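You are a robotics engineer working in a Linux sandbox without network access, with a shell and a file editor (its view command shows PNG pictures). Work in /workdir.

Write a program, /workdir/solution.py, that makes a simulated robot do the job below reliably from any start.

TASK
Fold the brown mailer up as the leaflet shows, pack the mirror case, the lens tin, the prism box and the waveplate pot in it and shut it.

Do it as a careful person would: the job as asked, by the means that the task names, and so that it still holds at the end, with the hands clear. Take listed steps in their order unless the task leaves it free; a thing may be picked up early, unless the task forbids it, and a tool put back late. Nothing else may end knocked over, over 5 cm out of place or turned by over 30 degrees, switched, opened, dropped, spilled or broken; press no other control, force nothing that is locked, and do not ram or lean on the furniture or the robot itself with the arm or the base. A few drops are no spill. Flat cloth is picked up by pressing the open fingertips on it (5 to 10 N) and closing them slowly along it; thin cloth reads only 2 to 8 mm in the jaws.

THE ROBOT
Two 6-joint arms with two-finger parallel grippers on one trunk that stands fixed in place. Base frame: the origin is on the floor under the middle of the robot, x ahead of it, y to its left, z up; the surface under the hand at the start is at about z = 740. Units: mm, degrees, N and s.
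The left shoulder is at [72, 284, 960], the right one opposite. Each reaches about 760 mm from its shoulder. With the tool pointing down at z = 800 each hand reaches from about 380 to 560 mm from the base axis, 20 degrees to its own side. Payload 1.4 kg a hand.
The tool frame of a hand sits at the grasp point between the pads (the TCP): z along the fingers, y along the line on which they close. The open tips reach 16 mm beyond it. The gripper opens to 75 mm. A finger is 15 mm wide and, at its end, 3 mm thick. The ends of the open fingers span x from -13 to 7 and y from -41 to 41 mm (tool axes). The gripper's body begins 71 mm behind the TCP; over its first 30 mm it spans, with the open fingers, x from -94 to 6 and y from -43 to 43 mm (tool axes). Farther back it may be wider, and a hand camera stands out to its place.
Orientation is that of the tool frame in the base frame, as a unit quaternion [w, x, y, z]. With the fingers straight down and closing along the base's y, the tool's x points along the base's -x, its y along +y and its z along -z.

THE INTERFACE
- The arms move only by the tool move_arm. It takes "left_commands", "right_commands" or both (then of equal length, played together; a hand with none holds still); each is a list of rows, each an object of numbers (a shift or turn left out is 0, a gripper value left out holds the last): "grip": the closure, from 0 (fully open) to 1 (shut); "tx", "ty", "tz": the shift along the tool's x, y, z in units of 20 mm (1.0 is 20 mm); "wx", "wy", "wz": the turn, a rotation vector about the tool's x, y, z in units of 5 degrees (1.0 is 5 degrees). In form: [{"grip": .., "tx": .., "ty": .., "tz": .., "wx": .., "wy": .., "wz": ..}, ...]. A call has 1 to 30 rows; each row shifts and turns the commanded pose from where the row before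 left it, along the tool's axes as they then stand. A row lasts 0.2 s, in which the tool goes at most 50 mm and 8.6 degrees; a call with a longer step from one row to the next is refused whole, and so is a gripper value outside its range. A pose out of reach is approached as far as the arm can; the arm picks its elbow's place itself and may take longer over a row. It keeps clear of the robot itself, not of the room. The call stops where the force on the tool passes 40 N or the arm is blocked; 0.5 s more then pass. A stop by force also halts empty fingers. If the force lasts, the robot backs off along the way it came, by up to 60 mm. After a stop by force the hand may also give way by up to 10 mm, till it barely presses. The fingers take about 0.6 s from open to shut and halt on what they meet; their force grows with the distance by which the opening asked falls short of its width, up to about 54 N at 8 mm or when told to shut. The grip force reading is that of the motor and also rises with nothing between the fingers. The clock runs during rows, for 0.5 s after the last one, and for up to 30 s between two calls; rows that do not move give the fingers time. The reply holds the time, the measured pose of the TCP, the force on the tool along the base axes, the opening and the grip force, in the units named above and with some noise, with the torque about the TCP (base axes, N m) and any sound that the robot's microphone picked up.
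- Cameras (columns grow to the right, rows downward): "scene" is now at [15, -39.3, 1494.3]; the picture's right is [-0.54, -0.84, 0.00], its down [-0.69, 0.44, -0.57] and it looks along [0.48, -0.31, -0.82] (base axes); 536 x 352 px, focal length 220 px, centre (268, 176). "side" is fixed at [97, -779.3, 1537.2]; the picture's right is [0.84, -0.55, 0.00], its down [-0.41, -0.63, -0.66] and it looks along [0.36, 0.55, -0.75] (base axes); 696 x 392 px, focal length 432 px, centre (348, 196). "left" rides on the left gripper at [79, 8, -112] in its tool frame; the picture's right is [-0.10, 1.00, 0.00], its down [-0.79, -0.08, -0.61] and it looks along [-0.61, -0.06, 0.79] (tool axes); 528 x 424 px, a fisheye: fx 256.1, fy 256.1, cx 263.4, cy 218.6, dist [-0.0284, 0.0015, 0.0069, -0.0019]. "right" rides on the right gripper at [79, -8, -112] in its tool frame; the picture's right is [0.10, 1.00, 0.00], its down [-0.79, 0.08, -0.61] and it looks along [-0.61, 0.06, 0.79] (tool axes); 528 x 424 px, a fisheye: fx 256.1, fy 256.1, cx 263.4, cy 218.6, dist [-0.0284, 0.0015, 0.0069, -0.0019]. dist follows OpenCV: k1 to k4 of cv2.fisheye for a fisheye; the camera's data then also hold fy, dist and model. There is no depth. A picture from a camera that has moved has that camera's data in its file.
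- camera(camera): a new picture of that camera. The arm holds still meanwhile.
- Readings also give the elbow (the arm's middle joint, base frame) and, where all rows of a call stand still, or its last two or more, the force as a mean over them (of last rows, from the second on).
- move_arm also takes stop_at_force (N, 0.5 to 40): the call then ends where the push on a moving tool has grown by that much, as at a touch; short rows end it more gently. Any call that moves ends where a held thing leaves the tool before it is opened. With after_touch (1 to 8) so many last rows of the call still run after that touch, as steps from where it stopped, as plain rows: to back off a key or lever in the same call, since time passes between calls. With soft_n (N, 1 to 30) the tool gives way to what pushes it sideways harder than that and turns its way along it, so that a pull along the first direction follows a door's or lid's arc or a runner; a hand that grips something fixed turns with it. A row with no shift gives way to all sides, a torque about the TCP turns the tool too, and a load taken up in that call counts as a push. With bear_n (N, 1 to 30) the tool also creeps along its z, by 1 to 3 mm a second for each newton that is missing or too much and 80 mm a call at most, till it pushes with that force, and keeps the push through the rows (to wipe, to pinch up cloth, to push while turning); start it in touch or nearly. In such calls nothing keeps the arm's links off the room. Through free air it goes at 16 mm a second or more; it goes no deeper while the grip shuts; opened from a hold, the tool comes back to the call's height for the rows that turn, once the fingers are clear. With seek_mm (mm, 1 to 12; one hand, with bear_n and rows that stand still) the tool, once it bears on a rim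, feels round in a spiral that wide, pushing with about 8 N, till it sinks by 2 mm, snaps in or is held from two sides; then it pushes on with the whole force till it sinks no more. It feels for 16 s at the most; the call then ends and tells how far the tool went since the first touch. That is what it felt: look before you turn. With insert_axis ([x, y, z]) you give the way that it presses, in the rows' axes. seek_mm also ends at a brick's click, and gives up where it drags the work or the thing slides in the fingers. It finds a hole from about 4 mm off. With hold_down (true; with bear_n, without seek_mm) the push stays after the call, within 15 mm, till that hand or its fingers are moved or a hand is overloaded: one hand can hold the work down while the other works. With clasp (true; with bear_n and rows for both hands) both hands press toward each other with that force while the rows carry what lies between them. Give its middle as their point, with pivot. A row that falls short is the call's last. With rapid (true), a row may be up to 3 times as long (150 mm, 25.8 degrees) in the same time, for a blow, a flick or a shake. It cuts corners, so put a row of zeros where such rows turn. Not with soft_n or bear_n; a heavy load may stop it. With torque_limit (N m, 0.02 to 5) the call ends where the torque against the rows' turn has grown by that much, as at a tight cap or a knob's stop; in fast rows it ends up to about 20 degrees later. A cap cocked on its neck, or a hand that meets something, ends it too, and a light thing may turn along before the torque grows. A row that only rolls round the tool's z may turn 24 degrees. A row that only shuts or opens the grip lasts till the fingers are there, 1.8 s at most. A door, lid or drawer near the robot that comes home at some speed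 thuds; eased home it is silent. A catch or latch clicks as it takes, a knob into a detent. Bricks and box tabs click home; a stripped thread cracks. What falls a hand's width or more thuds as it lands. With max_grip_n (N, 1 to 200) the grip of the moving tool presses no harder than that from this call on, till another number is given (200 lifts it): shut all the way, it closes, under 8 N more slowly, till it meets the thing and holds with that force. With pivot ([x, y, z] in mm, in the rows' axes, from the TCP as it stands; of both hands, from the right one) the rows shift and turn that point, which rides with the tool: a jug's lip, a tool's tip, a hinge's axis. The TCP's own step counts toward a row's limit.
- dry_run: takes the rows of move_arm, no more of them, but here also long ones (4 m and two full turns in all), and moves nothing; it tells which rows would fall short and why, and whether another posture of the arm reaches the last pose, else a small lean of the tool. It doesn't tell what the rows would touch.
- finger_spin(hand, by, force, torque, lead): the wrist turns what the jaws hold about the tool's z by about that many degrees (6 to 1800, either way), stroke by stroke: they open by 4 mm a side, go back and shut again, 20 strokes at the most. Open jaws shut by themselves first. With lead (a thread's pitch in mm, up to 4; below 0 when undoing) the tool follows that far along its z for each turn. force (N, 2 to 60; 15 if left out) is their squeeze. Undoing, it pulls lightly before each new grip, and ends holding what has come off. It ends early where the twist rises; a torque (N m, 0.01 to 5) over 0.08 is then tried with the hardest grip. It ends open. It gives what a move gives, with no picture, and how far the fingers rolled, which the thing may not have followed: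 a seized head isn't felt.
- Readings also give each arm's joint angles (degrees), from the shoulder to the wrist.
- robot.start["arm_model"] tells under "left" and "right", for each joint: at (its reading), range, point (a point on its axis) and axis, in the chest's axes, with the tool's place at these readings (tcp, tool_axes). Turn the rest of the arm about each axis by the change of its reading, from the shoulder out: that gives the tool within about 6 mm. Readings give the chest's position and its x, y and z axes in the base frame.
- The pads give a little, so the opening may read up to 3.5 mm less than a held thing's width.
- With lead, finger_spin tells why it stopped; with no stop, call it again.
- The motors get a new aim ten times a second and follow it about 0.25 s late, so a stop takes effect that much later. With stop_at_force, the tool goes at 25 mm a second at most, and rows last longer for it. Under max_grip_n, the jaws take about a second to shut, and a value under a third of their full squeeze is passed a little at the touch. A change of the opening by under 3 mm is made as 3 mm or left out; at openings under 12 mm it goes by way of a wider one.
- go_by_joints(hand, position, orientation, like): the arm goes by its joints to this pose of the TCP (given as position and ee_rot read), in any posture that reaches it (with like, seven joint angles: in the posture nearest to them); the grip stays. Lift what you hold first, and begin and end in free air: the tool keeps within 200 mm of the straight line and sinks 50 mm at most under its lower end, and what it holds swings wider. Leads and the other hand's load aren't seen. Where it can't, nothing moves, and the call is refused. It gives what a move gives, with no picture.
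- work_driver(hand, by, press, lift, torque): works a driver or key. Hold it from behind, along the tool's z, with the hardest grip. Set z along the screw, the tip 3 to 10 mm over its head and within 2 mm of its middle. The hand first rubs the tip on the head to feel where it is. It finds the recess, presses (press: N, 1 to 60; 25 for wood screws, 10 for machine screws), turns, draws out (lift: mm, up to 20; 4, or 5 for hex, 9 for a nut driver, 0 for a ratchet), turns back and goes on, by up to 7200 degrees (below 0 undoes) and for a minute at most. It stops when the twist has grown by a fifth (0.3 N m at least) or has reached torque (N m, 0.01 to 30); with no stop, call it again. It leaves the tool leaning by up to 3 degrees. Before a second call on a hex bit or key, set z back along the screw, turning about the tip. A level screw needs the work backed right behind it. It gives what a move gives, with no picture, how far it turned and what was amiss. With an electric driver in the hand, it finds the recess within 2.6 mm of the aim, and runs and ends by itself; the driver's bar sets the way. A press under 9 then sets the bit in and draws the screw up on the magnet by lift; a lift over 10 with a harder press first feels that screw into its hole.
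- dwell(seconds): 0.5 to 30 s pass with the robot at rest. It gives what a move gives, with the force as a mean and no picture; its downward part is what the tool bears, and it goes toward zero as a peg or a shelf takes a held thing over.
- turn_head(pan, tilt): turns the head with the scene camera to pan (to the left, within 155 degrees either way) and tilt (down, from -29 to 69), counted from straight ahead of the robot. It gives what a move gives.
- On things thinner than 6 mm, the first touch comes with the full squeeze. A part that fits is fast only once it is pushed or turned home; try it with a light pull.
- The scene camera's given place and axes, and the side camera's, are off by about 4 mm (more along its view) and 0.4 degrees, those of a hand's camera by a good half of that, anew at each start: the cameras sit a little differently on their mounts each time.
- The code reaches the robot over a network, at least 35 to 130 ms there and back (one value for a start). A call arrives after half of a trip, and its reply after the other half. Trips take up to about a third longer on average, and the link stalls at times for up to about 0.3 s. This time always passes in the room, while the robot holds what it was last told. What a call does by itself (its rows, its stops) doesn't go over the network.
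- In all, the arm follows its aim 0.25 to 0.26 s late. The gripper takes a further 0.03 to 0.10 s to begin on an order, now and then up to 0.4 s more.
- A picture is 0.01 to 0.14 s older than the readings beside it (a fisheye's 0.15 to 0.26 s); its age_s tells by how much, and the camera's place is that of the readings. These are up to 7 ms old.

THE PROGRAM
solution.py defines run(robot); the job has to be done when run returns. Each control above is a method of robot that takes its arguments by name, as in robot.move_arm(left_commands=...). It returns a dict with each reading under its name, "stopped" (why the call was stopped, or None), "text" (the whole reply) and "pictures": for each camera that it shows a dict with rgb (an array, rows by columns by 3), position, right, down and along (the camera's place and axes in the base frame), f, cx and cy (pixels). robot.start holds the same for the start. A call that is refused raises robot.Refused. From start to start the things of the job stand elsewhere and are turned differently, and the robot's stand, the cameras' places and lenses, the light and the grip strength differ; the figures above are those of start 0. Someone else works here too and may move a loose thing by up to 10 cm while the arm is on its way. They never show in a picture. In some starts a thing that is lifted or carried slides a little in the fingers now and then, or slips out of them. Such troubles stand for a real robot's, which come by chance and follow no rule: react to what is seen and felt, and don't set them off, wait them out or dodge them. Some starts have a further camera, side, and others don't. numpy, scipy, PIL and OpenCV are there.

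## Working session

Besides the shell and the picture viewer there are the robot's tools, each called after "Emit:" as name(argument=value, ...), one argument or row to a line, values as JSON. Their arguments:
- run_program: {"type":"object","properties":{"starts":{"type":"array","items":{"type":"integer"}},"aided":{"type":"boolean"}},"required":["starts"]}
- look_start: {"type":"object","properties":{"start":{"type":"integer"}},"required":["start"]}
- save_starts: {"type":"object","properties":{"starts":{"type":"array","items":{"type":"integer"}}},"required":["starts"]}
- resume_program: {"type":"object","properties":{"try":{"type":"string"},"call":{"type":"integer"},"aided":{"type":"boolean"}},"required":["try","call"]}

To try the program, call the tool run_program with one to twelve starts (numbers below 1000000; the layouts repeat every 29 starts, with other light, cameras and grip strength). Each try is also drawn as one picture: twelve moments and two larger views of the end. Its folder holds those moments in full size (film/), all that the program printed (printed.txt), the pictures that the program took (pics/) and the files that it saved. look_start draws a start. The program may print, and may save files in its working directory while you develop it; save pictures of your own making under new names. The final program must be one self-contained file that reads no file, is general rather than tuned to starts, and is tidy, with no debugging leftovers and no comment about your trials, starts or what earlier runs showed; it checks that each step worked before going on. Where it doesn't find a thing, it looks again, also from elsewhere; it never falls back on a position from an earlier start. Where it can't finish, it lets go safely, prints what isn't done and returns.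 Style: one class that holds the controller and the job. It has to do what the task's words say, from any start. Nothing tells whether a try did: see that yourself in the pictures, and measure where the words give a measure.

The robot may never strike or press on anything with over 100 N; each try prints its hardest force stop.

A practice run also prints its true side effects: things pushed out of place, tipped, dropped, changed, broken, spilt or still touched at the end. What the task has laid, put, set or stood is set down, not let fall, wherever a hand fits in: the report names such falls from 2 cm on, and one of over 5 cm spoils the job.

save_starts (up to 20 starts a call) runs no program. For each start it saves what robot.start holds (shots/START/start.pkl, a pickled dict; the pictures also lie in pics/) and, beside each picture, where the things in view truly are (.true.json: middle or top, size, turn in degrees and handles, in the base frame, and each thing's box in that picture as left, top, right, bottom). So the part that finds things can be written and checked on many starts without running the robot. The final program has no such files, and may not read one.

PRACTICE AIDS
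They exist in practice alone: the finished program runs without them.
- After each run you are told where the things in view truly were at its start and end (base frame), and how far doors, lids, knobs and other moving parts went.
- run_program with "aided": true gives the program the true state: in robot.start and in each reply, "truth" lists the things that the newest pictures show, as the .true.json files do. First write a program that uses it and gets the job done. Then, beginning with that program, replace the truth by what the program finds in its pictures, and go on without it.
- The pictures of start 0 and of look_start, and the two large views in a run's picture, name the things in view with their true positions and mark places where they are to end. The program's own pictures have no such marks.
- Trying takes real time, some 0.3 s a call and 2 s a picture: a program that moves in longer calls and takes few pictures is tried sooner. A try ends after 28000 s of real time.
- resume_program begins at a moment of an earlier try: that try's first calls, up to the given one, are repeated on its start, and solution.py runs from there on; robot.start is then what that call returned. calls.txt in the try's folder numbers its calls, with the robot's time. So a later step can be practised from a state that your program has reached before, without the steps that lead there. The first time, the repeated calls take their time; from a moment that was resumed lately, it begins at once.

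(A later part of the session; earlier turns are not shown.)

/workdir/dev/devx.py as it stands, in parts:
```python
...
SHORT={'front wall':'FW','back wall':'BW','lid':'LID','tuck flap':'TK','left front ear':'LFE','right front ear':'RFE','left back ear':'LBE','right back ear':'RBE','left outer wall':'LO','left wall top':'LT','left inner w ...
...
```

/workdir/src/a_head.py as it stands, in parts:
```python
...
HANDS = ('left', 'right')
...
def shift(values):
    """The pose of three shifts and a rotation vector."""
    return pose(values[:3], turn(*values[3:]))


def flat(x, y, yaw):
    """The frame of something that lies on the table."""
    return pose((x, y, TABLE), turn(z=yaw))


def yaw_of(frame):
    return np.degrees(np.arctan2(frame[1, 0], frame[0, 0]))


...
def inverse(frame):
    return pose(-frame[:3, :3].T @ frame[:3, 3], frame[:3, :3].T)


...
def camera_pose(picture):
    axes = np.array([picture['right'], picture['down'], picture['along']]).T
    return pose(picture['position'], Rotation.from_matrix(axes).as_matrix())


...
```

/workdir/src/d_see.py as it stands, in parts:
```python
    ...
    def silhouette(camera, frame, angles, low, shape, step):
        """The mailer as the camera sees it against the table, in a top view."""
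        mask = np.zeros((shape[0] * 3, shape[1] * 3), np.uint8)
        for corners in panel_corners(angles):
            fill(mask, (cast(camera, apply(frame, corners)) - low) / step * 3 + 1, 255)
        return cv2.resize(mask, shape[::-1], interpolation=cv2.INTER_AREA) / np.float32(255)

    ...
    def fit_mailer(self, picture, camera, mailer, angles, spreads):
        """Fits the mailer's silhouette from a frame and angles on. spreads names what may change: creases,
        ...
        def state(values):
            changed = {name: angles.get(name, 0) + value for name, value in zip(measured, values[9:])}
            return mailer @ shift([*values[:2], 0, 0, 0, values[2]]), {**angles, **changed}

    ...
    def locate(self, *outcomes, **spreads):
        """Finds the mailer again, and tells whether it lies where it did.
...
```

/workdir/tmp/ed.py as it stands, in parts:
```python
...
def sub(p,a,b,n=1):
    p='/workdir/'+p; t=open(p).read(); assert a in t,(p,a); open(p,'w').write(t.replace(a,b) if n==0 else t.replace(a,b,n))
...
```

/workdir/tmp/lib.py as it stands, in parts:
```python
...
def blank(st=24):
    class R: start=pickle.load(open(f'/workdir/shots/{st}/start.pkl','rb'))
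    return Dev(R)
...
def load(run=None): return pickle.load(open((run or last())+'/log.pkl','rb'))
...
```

```bash
cd /workdir && cat src/f_job.py dev/devx.py tmp/sum.py tmp/f.py tmp/lib.py tmp/ed.py
```

```text
    # ------------------------------------------------------------------ laying the blank out

    def calibrate(self, views):
        """Learns the errors of the arms and of the scene camera from views of the flat blank. Tells whether it did."""
        self.lies.append([*self.mailer[:2, 3], yaw_of(self.mailer)])
        middle, known = apply(self.mailer, MIDDLE), len(self.views)
        start = self.mailer
        for hand in HANDS:
            out = -SIDE[hand]
            for x, y, z, heading, ahead, outward in views:
                point = (x, out * y + .5 * middle[1], z)
                heading = out * heading + .5 * np.degrees(np.arctan2(middle[1], 400))
                self.swing({hand: aim(point, lean(heading, ahead, out * outward), width=75)}, WORLD, still=2)
                self.view_blank(hand)
            self.home(hand)
        self.mailer = start
        self.locate()
        stayed = np.abs(self.mailer - start)[:2, 3].max() < 4 and abs(yaw_of(inverse(start) @ self.mailer)) < 1
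        worked = stayed and all(sum(view[0] == hand for view in self.views[known:]) > 1 for hand in HANDS)
        if not worked:
            del self.views[known:]
        self.fit_arms()
        if worked:
            self.mailer = self.placed
            self.eye_error += self.fit_mailer(*self.glance(), self.mailer, {}, {'camera': 1}).eye
        return worked

    def stroke(self, goal):
        """Plans as much of the way to a lie as two fingertips can slide the blank: their tracks on the table."""
        start = np.r_[apply(self.mailer, MIDDLE)[:2], yaw_of(self.mailer)]
        end = np.r_[apply(flat(*goal), MIDDLE)[:2], start[2] + wrap(goal[2] - start[2])]
        spots = np.array([(x, y, CARD + 1) for x in range(-220, 221, 20) for y in range(-110, 301, 20)
                          if abs(x) < (85 if y > 115 else 230 if abs(y) < 50 else 145)]) - MIDDLE
        apart = np.linalg.norm(spots[:, None] - spots, axis=-1)
        for share in (1, .7, .5, .35, .2):
            lies = np.linspace(start, start + share * (end - start), 6)
            tracks = np.array([apply(flat(*lie), spots) for lie in lies])
            strain = {}
            for hand in HANDS:
                distances = self.facing(hand, tracks)[1]
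                fits = ((tracks[..., 0] > 305) & (distances > 245) & (distances < 535)).all(0)
                strain[hand] = np.where(fits, np.maximum(distances.max(0) - 430, 0), np.inf)
            clear = (tracks[:, :, None, 1] - tracks[:, None, :, 1]).min(0) > 180
            merit = np.where(clear & (apart > 250), np.minimum(apart, 330) - .5 * (strain['left'][:, None] + strain['right']), -np.inf)
            if merit.max() > -np.inf:
                pair = np.unravel_index(merit.argmax(), merit.shape)
                return {hand: tracks[:, spot] for hand, spot in zip(HANDS, pair)}, flat(*lies[-1]) @ pose(np.negative(MIDDLE))
        raise RuntimeError('the mailer is out of reach')

    def slide(self, goal, press=6.):
        """Presses two fingertips on the flat blank and slides it toward a lie. Tells whether it has got there."""
        def arrived():
            return np.hypot(*self.mailer[:2, 3] - goal[:2]) < 14 and abs(wrap(goal[2] - yaw_of(self.mailer))) < 4.5

        def touching(hand, point, height=0., force=(0, 0, 0)):
            bearing, distance = self.facing(hand, point)
            return aim(point + (0, 0, height), turn(z=bearing) @ lean(0, -np.clip((distance - 380) / 5, 0, 30)), force, 0)

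        if arrived():
            return True
        tracks, frame = self.stroke(goal)
        paths = {hand: [touching(hand, point, 0, (.5 * press + .4) * along - (0, 0, press))
                        for point, along in zip(track, unit(np.gradient(track, axis=0)))] for hand, track in tracks.items()}
        self.swing({hand: touching(hand, track[0], 90) for hand, track in tracks.items()}, WORLD)
        self.move({hand: [touching(hand, track[0], 12)] for hand, track in tracks.items()}, WORLD)
        self.move({hand: [touching(hand, track[0]), touching(hand, track[0], 0, (0, 0, -press)), paths[hand][0]]
                   for hand, track in tracks.items()}, WORLD, mm=5)
        self.move({hand: path[1:-1] for hand, path in paths.items()}, WORLD, mm=12)
        self.guide({hand: path[-1:] for hand, path in paths.items()}, (1, 1, 0), WORLD, mm=12)
        self.move({hand: [touching(hand, track[-1], 0, (0, 0, -press))] for hand, track in tracks.items()}, WORLD)
        self.rise(*HANDS, height=90)
        self.mailer = frame
        self.home()
        self.locate(place=25)
        return arrived()

    def clear_table(self):
        """Finds the flat blank, chooses to which side its lid is to point and clears the room for that."""
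        self.survey()
        self.insist('the hand cameras do not see the mailer', self.calibrate, FIRST_VIEWS)
        self.first = min(HANDS, key=lambda hand: abs(wrap(SIDEWAYS[hand][2] - yaw_of(self.mailer))))
        self.find_things()
        self.table = self.bare_table()
        self.make_room(SIDEWAYS[self.first])

    def lay_out(self):
        """Slides the blank to the table's middle, with its lid to one side."""
        self.locate(place=25)
        self.insist('the mailer does not slide to the middle', self.slide, SIDEWAYS[self.first], tries=9)
        self.insist('the hand cameras do not see the mailer', self.calibrate, SECOND_VIEWS)

    # ------------------------------------------------------------------ the job

    @staticmethod
    def insist(trouble, step, *arguments, tries=3):
        """Repeats a step till it tells that it has worked."""
        if not any(step(*arguments) for _ in range(tries)):
            raise RuntimeError(trouble)

    def take_hold(self, worker):
        """Pins the mailer by its front wall with the other hand, for this hand to work on its side."""
        if self.holder != OTHER[worker]:
            self.release()
            worker, holder = self.assign(worker)
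            self.locate(back_wall=5, front_wall=3, lid=2)
            self.insist('the front wall does not come between the fingers', self.pinch, holder)
            self.holder = holder

    def release(self):
        if self.holder:
            self.unpinch(self.holder)
            self.withdraw(self.holder)
            self.holder = None

    def back_wall_stands(self):
        self.fold_back_wall(self.first)
        self.locate(*[creases(back_wall=angle, left_back_ear=-angle / 9, right_back_ear=-angle / 9) for angle in (86, 50, 8)],
                    front_wall=5, back_wall=10, lid=3)
        return self.angles['back wall'] > 78

    def front_wall_stands(self):
        self.fold_front_wall(self.first)
        self.home()
        self.locate(*[creases(front_wall=angle, left_front_ear=-angle / 9, right_front_ear=-angle / 9) for angle in (87, 20)],
                    front_wall=10, back_wall=5, lid=2)
        return self.angles['front wall'] > 74

    def loosen(self):
        self.insist('the front wall does not come off the table', self.loosen_walls, self.first)
        self.angles.update(creases(front_wall=30, back_wall=9))

    def stand_back_wall(self):
        self.insist('the back wall does not stand', self.back_wall_stands)

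    def stand_front_wall(self):
        self.insist('the front wall does not stand', self.front_wall_stands)

    def turn_mailer(self):
        self.take_hold(self.first)
        self.carry(self.holder, UPRIGHT + (10, 0, 0))
        self.locate(place=6, back_wall=8, front_wall=2)

    def tuck_ears(self):
        for worker in (self.first, OTHER[self.first]):
            self.take_hold(worker)
            self.fold_ears(worker)
            self.angles.update({f'{worker} front ear': 90, f'{worker} back ear': 90})

    def side_is_raised(self, worker):
        self.take_hold(worker)
        self.raise_side(worker, self.holder)
        self.locate(*[{f'{worker} outer wall': angle} for angle in (40, 0)], place=6, back_wall=3, **{f'{worker} outer wall': 8})
        return self.angles[f'{worker} outer wall'] > 26

    def back_wall_is_square(self, worker):
        self.square_back_wall(worker)
        self.locate(creases(back_wall=88), {}, place=4, back_wall=5)
        return self.angles['back wall'] > 85

    def raise_sides(self):
        for worker in (OTHER[self.first], self.first):
            self.insist(f'the {worker} side does not rise', self.side_is_raised, worker)
        self.insist('the back wall does not stay upright', self.back_wall_is_square, worker)

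    def side_is_locked(self, worker):
        self.take_hold(worker)
        self.heard = ''
        self.roll_side(worker)
        self.withdraw(worker)
        if 'click' in self.heard:
            self.angles.update({f'{worker} outer wall': 90, f'{worker} wall top': 85, f'{worker} inner wall': 95,
                                'back wall': 89, 'front wall': 90})
        return 'click' in self.heard

    def roll_first(self):
        self.insist('a side wall does not click home', self.side_is_locked, self.first, tries=1)

    def roll_second(self):
        self.insist('a side wall does not click home', self.side_is_locked, OTHER[self.first], tries=1)
        self.locate(place=6, lid=3)
        self.carry(self.holder, UPRIGHT)
        self.release()
        self.locate(lid=4, left_wing=5, right_wing=5)

    def wing_is_folded(self, worker):
        worker, holder = self.assign(worker)
        self.hold(holder, (-42, -24, 5), lean(0, -14, -4), 19, lid=2)
        self.fold_wing(worker)
        self.rise(holder, height=130)
        self.withdraw(holder)
        self.locate(*[{f'{worker} wing': angle} for angle in (102, 60, 5)], lid=4, **{f'{worker} wing': 10})
        return self.angles[f'{worker} wing'] > 94

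    def fold_wings(self):
        for worker in (self.first, OTHER[self.first]):
            self.insist(f'the {worker} wing does not stay folded', self.wing_is_folded, worker)

    def flap_is_folded(self):
        worker, holder = self.assign(OTHER[self.first])
        self.hold_wall(holder)
        self.fold_tuck(worker)
        self.rise(holder, height=130)
        self.home()
        self.locate(creases(lid=-15, tuck_flap=55), {}, lid=6, tuck_flap=10)
        return self.angles['tuck flap'] > 35

    def fold_flap(self):
        self.insist('the tuck flap does not stay folded', self.flap_is_folded, tries=2)

    def is_packed(self, name):
        """Puts a thing into the mailer. It counts as packed once it was let go over that and is not seen outside."""
        if name in self.things:
            self.locate(lid=2, tuck_flap=3)
            self.make_ready(name)
        went_in = name in self.things and self.put_in(name)
        if went_in:
            self.packed.append(name)
            self.note('packed', thing=(name, apply(self.mailer, (SLOTS[name][0], SLOTS[name][2], 0))))
        self.find_things()
        if name in self.things and went_in:
            self.packed.remove(name)
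        return name in self.packed

    def make_ready(self, name):
        """Shifts a thing that has come to lie where it cannot be taken for packing, or else its nearest neighbour."""
        crowded = self.swept_by([apply(self.mailer, [(x, y, 0) for x in (-200, 200) for y in (-150, 150)])])
        self.parked[name] = self.things[name]
        if not self.is_ready(name, crowded):
            place = self.things[name]
            for other in sorted(self.things, key=lambda other: np.hypot(*(self.things[other] - place)[:2])):
                if self.set_aside(other, crowded):
                    break
            self.find_things()

    def pack(self):
        self.find_things()
        for name in SLOTS:
            self.insist(f'the {name} is not packed', self.is_packed, name, tries=5)
        self.locate(lid=3, tuck_flap=3, left_wing=6, right_wing=6)

    def is_shut(self):
        worker, holder = self.assign('left')
        self.hold_wall(holder)
        self.shut_lid(worker)
        self.press_lid(worker)
        self.rise(holder, height=130)
        self.home()
        self.locate(creases(lid=90, tuck_flap=90), creases(lid=45, tuck_flap=60), {}, lid=8, tuck_flap=5)
        return self.angles['lid'] > 84

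    def shut(self):
        self.insist('the lid does not stay shut', self.is_shut, tries=2)

    def steps(self):
        return [self.clear_table, self.lay_out, self.loosen, self.stand_back_wall, self.stand_front_wall, self.turn_mailer,
                self.tuck_ears, self.raise_sides, self.roll_first, self.roll_second, self.fold_wings, self.fold_flap,
                self.pack, self.shut]

import pickle, os
np.set_printoptions(precision=1, suppress=True, linewidth=200)
SHORT={'front wall':'FW','back wall':'BW','lid':'LID','tuck flap':'TK','left front ear':'LFE','right front ear':'RFE','left back ear':'LBE','right back ear':'RBE','left outer wall':'LO','left wall top':'LT','left inner wall':'LI','right outer wall':'RO','right wall top':'RT','right inner wall':'RI','left lid wing':'LW','right lid wing':'RW'}
def tidy(o): return re.sub(r'\[ +','[',re.sub(r' +',' ',o.replace('. ',' ').replace('.]',']').replace('-0 ','0 ').replace('-0]','0]')))
class Dev(MailerPacker):
    side=1; gauge=np.eye(4)
    def __init__(s, robot, state=None):
        s.log=[]; s.calls=0; s.T={}; s.shown={}; s.lines=[]
        if state:
            s.holder=None; s.first='right'; s.__dict__.update(pickle.load(open(f'/workdir/{state}.pkl','rb'))); s.robot=robot; s.now=robot.start if 'left_position' in robot.start else s.now
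        else: super().__init__(robot)
        s.lines=[]; s.take(robot.start)
    def say(s,o): s.lines.append(tidy(o))
    def remark(s,c,o):
        if c: s.say('  ! '+o)
    def take(s,r):
        s.T.update({t['name']:t for t in r.get('truth',[])})
    def call(s,name,**kw):
        r=super().call(name,**kw); s.calls+=1; s.take(r)
        for l in r['text'].split('\n'):
            if not l.startswith(('left_','right_','chest','head','clock','taken')) and 'allow a turn' not in l and 'stops so far' not in l and 'hardest press' not in l and l.strip(): s.say(f'   >> {s.calls} {l[:200]}')
        s.log.append(dict(name=name,call=s.calls,reply=r,now={k:v for k,v in s.now.items() if k not in('pictures','truth')},errors={h:a.errors.copy() for h,a in s.arms.items()},mailer=s.mailer.copy(),T=dict(s.T),angles=dict(s.angles),eye=s.eye_error.copy(),things=dict(s.things),clutter=s.clutter))
        return r
    def keep(s,name):
        s.say(f'== state {name} call {s.calls}')
        pickle.dump({k:v for k,v in s.__dict__.items() if k not in ('robot','log')},open(f'{name}.pkl','wb'))
    def go(s,after=None,until=None):
        steps=s.steps(); names=[f.__name__ for f in steps]
        for f in steps[names.index(after)+1 if after else 0:names.index(until)+1 if until else None]: f(); s.keep(f.__name__)
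    def save(s): pickle.dump(s.log,open('log.pkl','wb')); open('notes.txt','w').write('\n'.join(s.lines)+'\n')
    def pic(s,c='scene'):
        try: return s.look(c) if c in HANDS else s.call('camera',camera=c)
        except s.robot.Refused: return None
    def true_lie(s):
        m=s.T['brown mailer']; return [m['centre'][0],m['centre'][1],m['yaw']]
    def sync(s): s.mailer=flat(*s.true_lie())
    def ang(s): return {v:s.T['brown mailer '+k]['now'] for k,v in SHORT.items() if 'brown mailer '+k in s.T}
    def note(s,tag,*hands,frame=None,thing=None):
        o=f'{tag} #{s.calls}'; frame=s.work() if frame is None else frame
        if 'brown mailer' in s.T:
            m=s.T['brown mailer']; D=inverse(s.mailer)@s.gauge@flat(*s.true_lie()); o+=f' d={D[0,3]:.0f},{D[1,3]:.0f},{yaw_of(D):.0f}'+(f' tilt {m["tilt"]}' if m.get('tilt') else '')
            for k,v in s.ang().items():
                if abs(v-s.shown.get(k,0))>1.5: o+=f' {k}={v:.0f}'; s.shown[k]=v
        if thing and thing[0] in s.T: t=s.T[thing[0]]; o+=f' true-est {apply(s.gauge,t["centre"])[:2]-thing[1][:2]} z{t["centre"][2]:.0f} yaw {t["yaw"]:.0f} tilt {t["tilt"]}'
        for h in hands:
            want=apply(inverse(frame)@s.true_chain(h,s.arms[h].joints)[0],(0,0,TIP)); tip=apply(inverse(frame)@s.tool(h),(0,0,TIP))
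            o+=f' | {h[0]} {tip.round(0)} e{(tip-want).round(0)} F{(np.array(s.now[h+"_contact_force"])@frame[:3,:3]).round(0)} w{s.now[h+"_width"]:.1f}'
        s.say(o)
    def report(s,fits,fit,spreads):
        s.log and s.log[-1].setdefault('fits',[]).append((s.mailer.copy(),dict(s.angles),s.eye_error.copy(),spreads,fit.state))
        A=s.ang(); old=s.mailer; s.mailer=fit.state[0]
        s.note(f'  fit {fit.agrees:.2f}'+(' w'+'/'.join(str(f.wrong) for f in fits) if len(fits)>1 else '')+''.join(f" {v}~{fit.state[1].get(k,0):.0f}"+(f"({A[v]:.0f})" if v in A else '') for k,v in ((k.replace('lid wing','wing'),v) for k,v in SHORT.items()) if k in spreads)); s.mailer=old
    def view_blank(s,hand):
        n=len(s.views); before=s.arms[hand].errors.copy(); ok=super().view_blank(hand)
        if not ok: s.say(f'  no view {hand}')
        return ok
    def calibrate(s,views):
        ok=super().calibrate(views); f=s.fit_arms(); r=f.fun[32+3*len(s.lies):].reshape(-1,6)
        if 'brown mailer' in s.T: s.gauge=s.mailer@inverse(flat(*s.true_lie()))
        s.say(f'cal {ok} {[a.errors[:6].round(1) for a in s.arms.values()]} eye {s.eye_error} gauge {(s.mailer[:2,3]-s.true_lie()[:2]).round() if "brown mailer" in s.T else ""} res mm {(np.linalg.norm(r[:,:3],axis=1)*.6).round(1)}'); return ok
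def run(robot):
    global D
    D=None
    try: job(robot); print('DONE',D.calls)
    except Exception as e:
        import traceback; o=f'ABORT #{D.calls} {e!r} '+' '.join(f'{f.name}:{f.lineno}' for f in traceback.extract_tb(e.__traceback__)[2:]); print(o); D.say(o); D.pic('scene'); D.pic('side'); D.note('end')
    finally:
        if D is not None: D.save()
def dev(robot,state=None):
    global D
    D=Dev(robot,state); return D
"""condensed notes: python3 tmp/sum.py RUN [-v]"""
exec(open('/workdir/tmp/lib.py').read())
def nums(t): return [float(v) for v in re.findall(r'-?\d+\.?\d*',t)]
for d in sorted(glob.glob(f'/workdir/runs/{sys.argv[1]}*'),key=lambda d:int(d.split('start')[1])):
    if not os.path.exists(d+'/notes.txt'): print(d,'no notes'); continue
    lines=open(d+'/notes.txt').read().split('\n'); L=load(d); out=[]; seen={}; T=L[-1]['T']; steps=[]
    for l in lines:
        t=l.strip(); tag=t.split(' #')[0]
        if t.startswith('== state'): seen={}; steps.append(t.split()[-1]); continue
        show=t.startswith(('ABORT','slipped','no view','anchor test','cal False')) or (t.startswith('!') and nums(t)[0]<-3)
        if t.startswith('>>') and 'heard: click, click' not in t: show=True; t=t.replace('; the commanded pose is now the measured one','').replace('approached as far as the arm can: ','').replace('(the readings are from after the stop)','')[:130]
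        if t.startswith('fit'):
            dd=re.search(r'd=(\S+)',t); dd=nums(dd[1]) if dd else [0,0,0]
            show=nums(t)[0]<.86 or (steps and (np.hypot(*dd[:2])>6.5 or abs(dd[2])>2))
        if t.startswith('see'): show=nums(t)[0]<.56 or np.hypot(*nums(t)[1:3])>14
        if t.startswith('things'):
            k=re.findall(r"'(\w+)': ([\d.]+)",t); show=any(.5<float(v)<.66 for _,v in k)
        if tag in ('BW max','FW max','hook','tuck max','pressed','nudge'):
            seen[tag]=seen.get(tag,0)+1; show=seen[tag]>1
        if show: out.append(t[:170])
    o=f"== {os.path.basename(d)} t={L[-1]['now']['clock']:.0f} calls {L[-1]['call']} steps {','.join(steps)}"
    if 'brown mailer' in T:
        m=T['brown mailer']; M=inverse(flat(*m['centre'][:2],m['yaw']))
        o+='\n  '+' '.join(f"{v}={T['brown mailer '+k]['now']:.0f}" for k,v in SHORT.items() if 'brown mailer '+k in T and v[-1]!='E')+' | '+' '.join(f"{k[:4]}{apply(M,T[k]['centre']).round().astype(int).tolist()}"+(f"tilt{T[k]['tilt']}" if T[k]['tilt']>3 else '') for k in THINGS if k in T)
    print(o); [print('   ',t) for t in out[:25]]
"""python3 tmp/f.py [run] call ... : top views with truth (green) and fit (red) outlines"""
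exec(open('/workdir/tmp/lib.py').read())
a=sys.argv[1:]; run=glob.glob(f'/workdir/runs/{a.pop(0)[1:]}*')[0] if a[0][0]=='r' else None
L=load(run); s=blank(); ims=[]
for c in map(int,a):
    i=[k for k,e in enumerate(L) if e['call']==c][0]; e=L[i]; n=L[min(i+1,len(L)-1)]; p=e['reply']['pictures']['scene']
    s.now=e['now']; s.clutter=e['clutter']; s.things=e['things']
    for h in HANDS: s.arms[h].errors=e['errors'][h]
    cam=camera_pose(p)@shift(e['eye']); step=1.5; low=e['mailer'][:2,3]+60*e['mailer'][:2,1]-330
    im=top_view(p,cam,low,(660,660),step); im=bright(np.clip(im,0,255)).copy(); card,seen=s.card_view(p,cam,low,(660,660),step)
    cv=np.dstack([card*255*seen,card*255*seen,np.where(seen,card*255,120)]).astype(np.uint8)
    for I in (im,cv):
        m=s.silhouette(cam,n['mailer'],n['angles'],low,card.shape,step)>.5
        cv2.drawContours(I,cv2.findContours(m.astype(np.uint8),cv2.RETR_LIST,1)[0],-1,(255,0,0),1)
        ims.append(np.ascontiguousarray(I.transpose(1,0,2)[::-1,::-1]))
sheet(ims,4 if len(ims)>2 else 2,w=380 if len(ims)>2 else 560)
import glob,pickle,sys,os
exec(''.join(open(f).read() for f in sorted(glob.glob('/workdir/src/[a-y]_*.py')))+open('/workdir/dev/devx.py').read())
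def blank(st=24):
    class R: start=pickle.load(open(f'/workdir/shots/{st}/start.pkl','rb'))
    return Dev(R)
def last(k=-1): return sorted(glob.glob('/workdir/runs/*'))[k]
def load(run=None): return pickle.load(open((run or last())+'/log.pkl','rb'))
def bright(im,g=.7): return (255*(im/255.)**g).astype(np.uint8)
def sheet(ims,cols,w=None,name='a'):
    w=w or ims[0].shape[1]; ims=[cv2.resize(i,(w,int(i.shape[0]*w/i.shape[1])),interpolation=cv2.INTER_CUBIC if w>i.shape[1] else cv2.INTER_AREA) for i in ims]
    h=max(i.shape[0] for i in ims); ims=[np.pad(i,((0,h-i.shape[0]),(0,0),(0,0))) for i in ims]
    ims+=[ims[0]*0]*(-len(ims)%cols)
    cv2.imwrite(f'/workdir/tmp/{name}.png',np.vstack([np.hstack(ims[i:i+cols]) for i in range(0,len(ims),cols)])[...,::-1])
def trace(L,a=0,b=9999):
    for e in L:
        if a<=e['call']<=b and 'brown mailer' in e['T']:
            m=e['T']['brown mailer']; print(e['call'],e['name'],m['centre'],m['yaw'],m['tilt'],[np.round(e['now'][h+'_position']).tolist() for h in HANDS],' '.join('%s=%.0f'%(v,e['T']['brown mailer '+k]['now']) for k,v in SHORT.items() if 'brown mailer '+k in e['T'] and v in ('FW','BW','LID','TK','LW','RW')))
import re
def sub(p,a,b,n=1):
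    p='/workdir/'+p; t=open(p).read(); assert a in t,(p,a); open(p,'w').write(t.replace(a,b) if n==0 else t.replace(a,b,n))
def between(p,a,b,new):
    p='/workdir/'+p; t=open(p).read(); i=t.index(a); j=t.index(b,i) if b else len(t); open(p,'w').write(t[:i]+new+t[j:])
```

```bash
cd /workdir && sed -n 135,152p src/b_arm.py; python3 tmp/sum.py 061; python3 tmp/f.py r061_start5 189
```

```text
        mirror = np.diag([1., np.sign(np.linalg.det(frame)), 1., 1.])
        return SimpleNamespace(pose=frame @ point.pose @ mirror, force=frame[:3, :3] @ point.force, width=point.width)

    def move(self, paths, frame=None, mm=35., degrees=6., still=0):
        """Takes hands through their waypoints together, in straight lines, by so many mm and degrees a row at most.

        Waypoints are in the mailer frame unless another is given. Tells whether nothing stopped the move.
        """
        count = max(map(len, paths.values()))
        routes = {}
        for hand, path in paths.items():
            arm = self.arms[hand]
            routes[hand] = route = [SimpleNamespace(pose=self.true_chain(hand, arm.joints)[0], force=arm.force, width=arm.width)]
            for point in path + path[-1:] * (count - len(path)):
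                route.append(self.in_base(point, frame))
                route[-1].width = route[-2].width if point.width is None else point.width
        steps = {hand: [(self.arms[hand].joints,)] for hand in paths}
        for leg in range(count):
== 061_start1 t=451 calls 211 steps 93,140,167
  FW=26 BW=54 LID=1 TK=1 LO=-1 LT=-0 LI=0 RO=-0 RT=-0 RI=-0 LW=0 RW=-1 | pris[359, 742, 9] wave[275, 717, 9] mirr[-146, -108, 9] lens[-239, -71, 9]
    anchor test 0 [448.3, 198.3, 877.9] [445.3, -197.8, 874.3]
    anchor test 1 [447.5, 198.4, 877.4] [445.7, -200.1, 879.0]
    anchor test 2 [444.8, 198.8, 875.4] [446.5, -200.0, 871.8]
    anchor test 3 [445.4, 199.4, 875.1] [443.9, -199.3, 878.0]
    >> 173 stopped in row 10 (right hand): the force on the tool passed its limit at 40 N 
    >> 177 the right forearm leant on something, up to 6 N
    >> 184 left hand out of reach, row 4 (row 4: the arm would meet the robot's body; short by 9.0 mm and 0.0 degrees)
    >> 185 left hand out of reach, row 1 (row 1: the arm would meet the robot's body; short by 7.0 mm and 1.0 degrees)
    >> 190 left hand out of reach, row 1 (row 1: the arm would meet the robot's body; short by 20.0 mm and 2.0 degrees)
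    BW max #192 d=9,-85,5 BW=76 | r [-11 28 4] e[-11 3 -25] F[-1 1 5] w0.0
    >> 197 left hand out of reach, row 8 (row 8: the arm would meet the robot's body; short by 4.0 mm and 0.0 degrees)
    >> 198 left hand out of reach, row 3 (row 3: the arm would meet the robot's body; short by 20.0 mm and 0.0 degrees)
    >> 199 left hand out of reach, row 1 (row 1: the arm would meet the robot's body; short by 7.0 mm and 1.0 degrees)
    >> 204 left hand out of reach, row 1 (row 1: the arm would meet the robot's body; short by 18.0 mm and 1.0 degrees)
    >> 205 stopped in row 4 (right hand): the force on the tool passed its limit at 40 N 
    BW max #206 d=0,-85,4 tilt 5 | r [-14 27 5] e[1 -1 4] F[1 0 1] w0.0
    ABORT #209 RuntimeError('the back wall does not stand') go:1685 stand_back_wall:1531 insist:1496
== 061_start2 t=463 calls 227 steps 77,148,190,204,218
  FW=88 BW=84 LID=1 TK=-0 LO=0 LT=-0 LI=0 RO=0 RT=-0 RI=-0 LW=0 RW=0 | pris[220, 502, 9] wave[-48, 449, 9] mirr[-163, -337, 9] lens[-195, -210, 9]
    anchor test 0 [446.1, 196.9, 873.8] [447.5, -200.2, 876.6]
    anchor test 1 [445.8, 198.4, 877.9] [448.8, -197.1, 874.4]
    anchor test 2 [446.1, 198.6, 872.2] [448.4, -197.2, 877.2]
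    anchor test 3 [445.6, 198.0, 877.2] [447.0, -198.1, 877.0]
    slipped #166 d=-0,-0,0 tilt 3 BW=3 | l [-24 -37 111] e[11 46 3] F[0 0 0] w30.1
    fit 0.81 w1427/7629/9265/1300/5636/9634 FW~25(29) BW~87(87) LID~2(0) #204 d=2,-1,-0
    fit 0.85 w846/864 BW~90(85) #208 d=1,-3,-0
    ! swing right gap -9 wanted -11 lifts (24, 0)
    fit 0.83 w1483/1569 FW~85(86) BW~86(85) LID~1(1) #219 d=1,-2,0
    fit 0.73 w1182/1167 FW~85(88) BW~88(84) #224 d=2,-6,1
    fit 0.72 w1126/1139 FW~85(88) BW~88(84) #225 d=2,-6,1
    ABORT #225 RuntimeError('the mailer is not to be seen as it should be') go:1685 turn_mailer:1537 take_hold:1504 insist:1495 <genexpr>:1495 pinch:735 locate:1141
== 061_start3 t=399 calls 192 steps 77,124,151
  FW=26 BW=7 LID=-1 TK=0 LO=-0 LT=-0 LI=-0 RO=0 RT=-0 RI=0 LW=0 RW=0 | pris[92, -363, 9] wave[358, -140, 9] mirr[-63, 539, 9] lens[29, 559, 9]
    anchor test 0 [445.7, 199.2, 875.1] [446.9, -198.1, 877.3]
    anchor test 1 [447.8, 197.7, 874.9] [448.1, -197.5, 877.4]
    anchor test 2 [445.0, 199.7, 874.7] [446.9, -198.0, 875.3]
    anchor test 3 [444.8, 199.2, 874.1] [447.6, -197.6, 876.8]
    no view left
    >> 157 stopped in row 8 (left hand): the force on the tool passed its limit at 45 N 
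    >> 158 left hand out of reach, row 1 (row 1: joint 3, 4 at its end (1 is at the shoulder); short by 8.0 mm and 2.0 degrees)
    >> 158 stopped in row 1 (left hand): the arm was blocked (hand on something outside)
    >> 160 left hand out of reach, row 1 (row 1: joint 3, 4 at its end (1 is at the shoulder); short by 11.0 mm and 2.0 degrees)
    >> 160 stopped in row 2 (left hand): the arm was blocked
    >> 162 left hand out of reach, row 1 (row 1: joint 3, 4 at its end (1 is at the shoulder); short by 14.0 mm and 2.0 degrees)
    >> 163 left hand out of reach, row 1 (row 1: joint 3, 4 at its end (1 is at the shoulder); short by 29.0 mm and 5.0 degrees)
    ! swing left gap -9 wanted -26 lifts (0, 0)
    >> 165 left hand out of reach, row 1 (row 1: joint 3, 4 at its end (1 is at the shoulder); short by 14.0 mm and 5.0 degrees)
    >> 170 left hand out of reach, row 1 (row 1: joint 3, 4 at its end (1 is at the shoulder); short by 11.0 mm and 5.0 degrees)
    >> 171 left hand out of reach, row 1 (row 1: joint 3, 4 at its end (1 is at the shoulder); short by 17.0 mm and 5.0 degrees)
    >> 173 left hand out of reach, row 1 (row 1: joint 3, 4 at its end (1 is at the shoulder); short by 10.0 mm and 2.0 degrees)
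    BW max #174 d=-23,-60,0 | l [66 364 12] e[6 3 6] F[-1 -2 1] w0.0
    >> 175 left hand out of reach, row 1 (row 1: joint 3, 4 at its end (1 is at the shoulder); short by 14.0 mm and 2.0 degrees)
    >> 176 left hand out of reach, row 1 (row 1: joint 3, 4 at its end (1 is at the shoulder); short by 28.0 mm and 5.0 degrees)
    >> 178 left hand out of reach, row 1 (row 1: joint 3, 4 at its end (1 is at the shoulder); short by 12.0 mm and 3.0 degrees)
    >> 183 left hand out of reach, row 1 (row 1: joint 3, 4 at its end (1 is at the shoulder); short by 9.0 mm and 2.0 degrees)
    >> 184 left hand out of reach, row 1 (row 1: joint 3, 4 at its end (1 is at the shoulder); short by 14.0 mm and 3.0 degrees)
    >> 186 left hand out of reach, row 1 (row 1: joint 3, 4 at its end (1 is at the shoulder); short by 11.0 mm and 2.0 degrees)
    BW max #187 d=-17,-38,1 | l [89 412 8] e[4 1 2] F[-1 -2 -2] w0.0
== 061_start5 t=374 calls 192 steps 77,148,175
  FW=28 BW=86 LID=0 TK=-1 LO=0 LT=0 LI=0 RO=0 RT=-0 RI=0 LW=0 RW=0 | pris[150, 602, 9] wave[175, 518, 9] mirr[-100, -347, 9] lens[-167, -205, 9]
    anchor test 0 [446.7, 198.5, 879.6] [446.5, -199.9, 875.2]
    anchor test 1 [449.2, 199.0, 876.6] [446.9, -198.6, 877.2]
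    anchor test 2 [448.4, 199.4, 877.1] [447.6, -200.1, 875.2]
    anchor test 3 [447.3, 198.3, 876.7] [448.4, -199.3, 878.8]
    fit 0.75 w2986/12920/10802/2923/12672/13192 FW~23(28) BW~87(86) LID~3(0) #189 d=1,-0,-1
    fit 0.75 w2888/12625/10682/2940/12243/12924 FW~25(28) BW~88(86) LID~2(0) #190 d=0,-0,-1
    ABORT #190 RuntimeError('the mailer is not to be seen as it should be') go:1685 stand_back_wall:1531 insist:1495 <genexpr>:1495 back_wall_stands:1515 locate:1141
== 061_start8 t=607 calls 288 steps 
  FW=0 BW=-0 LID=-0 TK=-0 LO=0 LT=0 LI=0 RO=0 RT=0 RI=0 LW=0 RW=0 | pris[137, -207, 9] wave[295, -174, 9] mirr[-413, 367, 9] lens[-338, 451, 9]
    anchor test 0 [447.8, 199.1, 876.4] [448.2, -198.0, 878.4]
    anchor test 1 [446.6, 197.3, 877.5] [446.8, -197.9, 875.8]
    anchor test 2 [444.1, 197.9, 875.9] [446.8, -200.4, 876.3]
    anchor test 3 [449.7, 199.3, 876.8] [447.7, -199.9, 876.2]
    things {'wave': 0.84, 'mirr': 0.81, 'lens': 0.64, 'pris': 0.43} #120 d=-0,-0,-0
    things {'wave': 0.84, 'mirr': 0.81, 'lens': 0.63, 'pris': 0.44} #137 d=-0,-0,-0
    things {'wave': 0.84, 'mirr': 0.81, 'lens': 0.65, 'pris': 0.45} #154 d=-0,-0,-0
    things {'wave': 0.83, 'mirr': 0.81, 'lens': 0.65, 'pris': 0.44} #171 d=-0,-0,-0
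    things {'wave': 0.84, 'mirr': 0.81, 'lens': 0.64, 'pris': 0.45} #188 d=-0,-0,-0
    things {'wave': 0.84, 'mirr': 0.81, 'lens': 0.65, 'pris': 0.44} #205 d=-0,-0,-0
    things {'wave': 0.84, 'mirr': 0.81, 'lens': 0.65, 'pris': 0.45} #222 d=-0,-0,-0
    things {'wave': 0.84, 'mirr': 0.81, 'lens': 0.64, 'pris': 0.45} #239 d=-0,-0,-0
    things {'wave': 0.84, 'mirr': 0.81, 'lens': 0.65, 'pris': 0.5} #256 d=-0,-0,-0
    things {'wave': 0.84, 'mirr': 0.81, 'lens': 0.64, 'pris': 0.43} #273 d=-0,-0,-0
    ABORT #286 RuntimeError('the prism box is still in the way') go:1685 clear_table:1482 make_room:1376
== 061_start12 t=610 calls 275 steps 93,139,166,180,194,203,231,260
  FW=88 BW=86 LID=1 TK=-1 LO=38 LT=1 LI=1 RO=90 RT=75 RI=104 LW=0 RW=2 | pris[322, 159, 9] wave[382, 77, 9] mirr[-516, 31, 9] lens[-429, 54, 9]
    anchor test 0 [448.1, 201.1, 876.4] [448.4, -200.5, 876.4]
    anchor test 1 [447.5, 198.1, 876.5] [445.5, -199.9, 876.1]
    anchor test 2 [448.2, 199.0, 877.5] [447.8, -195.9, 878.5]
    anchor test 3 [445.2, 195.7, 878.8] [446.7, -198.5, 877.8]
    things {'wave': 0.8, 'pris': 0.77, 'mirr': 0.72, 'lens': 0.62} #44 d=0,0,0
    things {'wave': 0.86, 'pris': 0.77, 'mirr': 0.73, 'lens': 0.62} #61 d=0,0,0
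    things {'wave': 0.86, 'pris': 0.78, 'mirr': 0.72, 'lens': 0.62} #77 d=0,0,0
    things {'wave': 0.86, 'pris': 0.77, 'mirr': 0.75, 'lens': 0.63} #93 d=0,0,0
    fit 0.89 BW~86(86) #184 d=5,5,-1
    >> 266 stopped in row 3 (right hand): the held thing left the tool
    ABORT #273 RuntimeError('a side wall does not click home') go:1685 roll_first:1574 insist:1496
```

View /workdir/tmp/a.png

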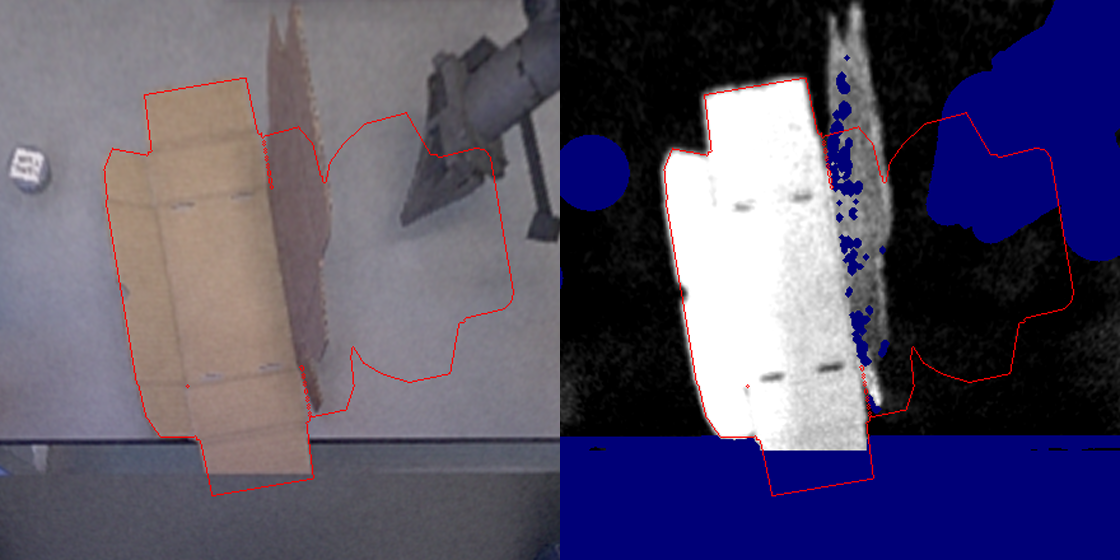

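```bash
cd /workdir && cat > tmp/reg.py <<'EOF'
"""python3 tmp/reg.py RUNGLOB... : refits the logged locate() calls with the present code, against truth"""
exec(open('/workdir/tmp/lib.py').read())
from multiprocessing import Pool
cv2.setNumThreads(1)
def one(run):
    L=load(run); s=blank(); out=[]; st=[int(l.split()[-1]) for l in open(run+'/notes.txt') if l.startswith('== state lay_out')]
    for e in L:
        if 'fits' not in e or 'brown mailer' not in e['T']: continue
        M,A,eye,spreads,(M2,A2)=e['fits'][-1]
        if not A2 and e['call']%3: continue
        s.now=e['now']; s.clutter=e['clutter']; s.things=e['things']
        for h in HANDS: s.arms[h].errors=e['errors'][h]
        p=e['reply']['pictures']['scene']; cam=camera_pose(p)@shift(eye)
        f=s.fit_mailer(p,cam,M2,A2,spreads); m=e['T']['brown mailer']; D=inverse(f.state[0])@flat(*m['centre'][:2],m['yaw'])
        an=' '.join(f"{v}{f.state[1].get(k.replace('lid wing','wing'),0)-e['T']['brown mailer '+k]['now']:+.0f}" for k,v in SHORT.items() if k.replace('lid wing','wing') in spreads and 'brown mailer '+k in e['T'])
        out.append((e['call'],f.agrees,f.wrong,D[0,3],D[1,3],yaw_of(D),an))
    return run,out
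runs=[r for a in sys.argv[1:] if a!='-v' for r in sorted(glob.glob(f'/workdir/runs/{a}*')) if os.path.exists(r+'/log.pkl')]
with Pool(2) as P:
    for run,out in P.map(one,runs):
        if not out: continue
        a=np.array([o[1] for o in out]); print(os.path.basename(run),len(out),'agrees min %.2f mean %.3f'%(a.min(),a.mean()),'spread',np.std([o[3:6] for o in out],0).round(1))
        for o in out:
            if o[1]<.87 or '-v' in sys.argv: print('    #%d %.2f w%d d=%.0f,%.0f,%.1f %s'%o)
EOF
time python3 tmp/reg.py 058 061
```

```text
058_start0 34 agrees min 0.77 mean 0.909 spread [4.5 4.5 0.6]
    #126 0.84 w1335 d=8,3,-0.9 FW+23
    #158 0.87 w754 d=10,-2,0.2 FW-2 BW+2
    #218 0.80 w4765 d=-2,10,-1.2 BW+13
    #239 0.77 w4330 d=1,5,0.2 FW+1 BW+3
058_start10 2 agrees min 0.94 mean 0.948 spread [0.3 0.5 0. ]
058_start3 12 agrees min 0.82 mean 0.914 spread [2.3 1.6 0.3]
    #229 0.82 w1541 d=12,-10,-3.5 FW+34
061_start1 9 agrees min 0.83 mean 0.913 spread [6.  2.8 0.8]
    #144 0.83 w1388 d=-17,-4,2.5 
061_start12 19 agrees min 0.82 mean 0.894 spread [5.  2.2 0.5]
    #143 0.82 w1493 d=-4,-3,-1.0 
    #171 0.87 w2725 d=-7,-4,-1.5 FW+52 BW+1
    #203 0.86 w1590 d=6,-8,0.5 FW-2 BW+3
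    #222 0.87 w1338 d=5,-7,-0.1 FW-2 BW+4
    #260 0.86 w935 d=6,-5,-0.9 BW+3
061_start2 16 agrees min 0.72 mean 0.887 spread [1.4 2.4 0.5]
    #152 0.85 w1194 d=-4,4,1.1 
    #204 0.80 w1397 d=1,-0,0.2 FW-5 BW-0 LID+3
    #208 0.87 w712 d=-1,-2,0.3 BW+5
    #218 0.86 w1234 d=-1,-1,0.5 FW-1 BW+2 LID+0
    #219 0.81 w1535 d=-0,-0,0.6 FW-1 BW+1 LID+2
    #224 0.72 w1202 d=1,-6,1.8 FW-3 BW+4
    #225 0.72 w1127 d=1,-6,1.4 FW-3 BW+3
061_start3 13 agrees min 0.83 mean 0.935 spread [4.8 5.8 1.1]
    #128 0.83 w1483 d=19,-10,-3.6 
061_start5 12 agrees min 0.73 mean 0.900 spread [6.  4.3 0.4]
    #152 0.83 w1508 d=-15,2,0.7 
    #189 0.76 w2961 d=-10,-1,-0.5 FW-6 BW+1 LID+3
    #190 0.73 w3020 d=-11,-1,-0.4 FW-5 BW+2 LID+1
061_start8 2 agrees min 0.97 mean 0.967 spread [0. 0. 0.]
real	0m34.855s
user	1m5.958s
sys	0m1.104s
```

```bash
cd /workdir && python3 - <<'EOF'
exec(open('tmp/ed.py').read())
sub('tmp/f.py',"m=s.silhouette(cam,n['mailer'],n['angles'],low,card.shape,step)>.5","m=s.silhouette(cam,*(e['fits'][-1][4] if 'fits' in e else (n['mailer'],n['angles'])),low,card.shape,step)>.5")
EOF
python3 tmp/f.py r061_start2 204 224; cp tmp/a.png tmp/b.png; python3 tmp/f.py r058_start0 218 239; python3 -c "
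import cv2,numpy as np
cv2.imwrite('tmp/a.png',np.vstack([cv2.imread('tmp/b.png'),cv2.imread('tmp/a.png')]))"
```

```text
(no output)
```

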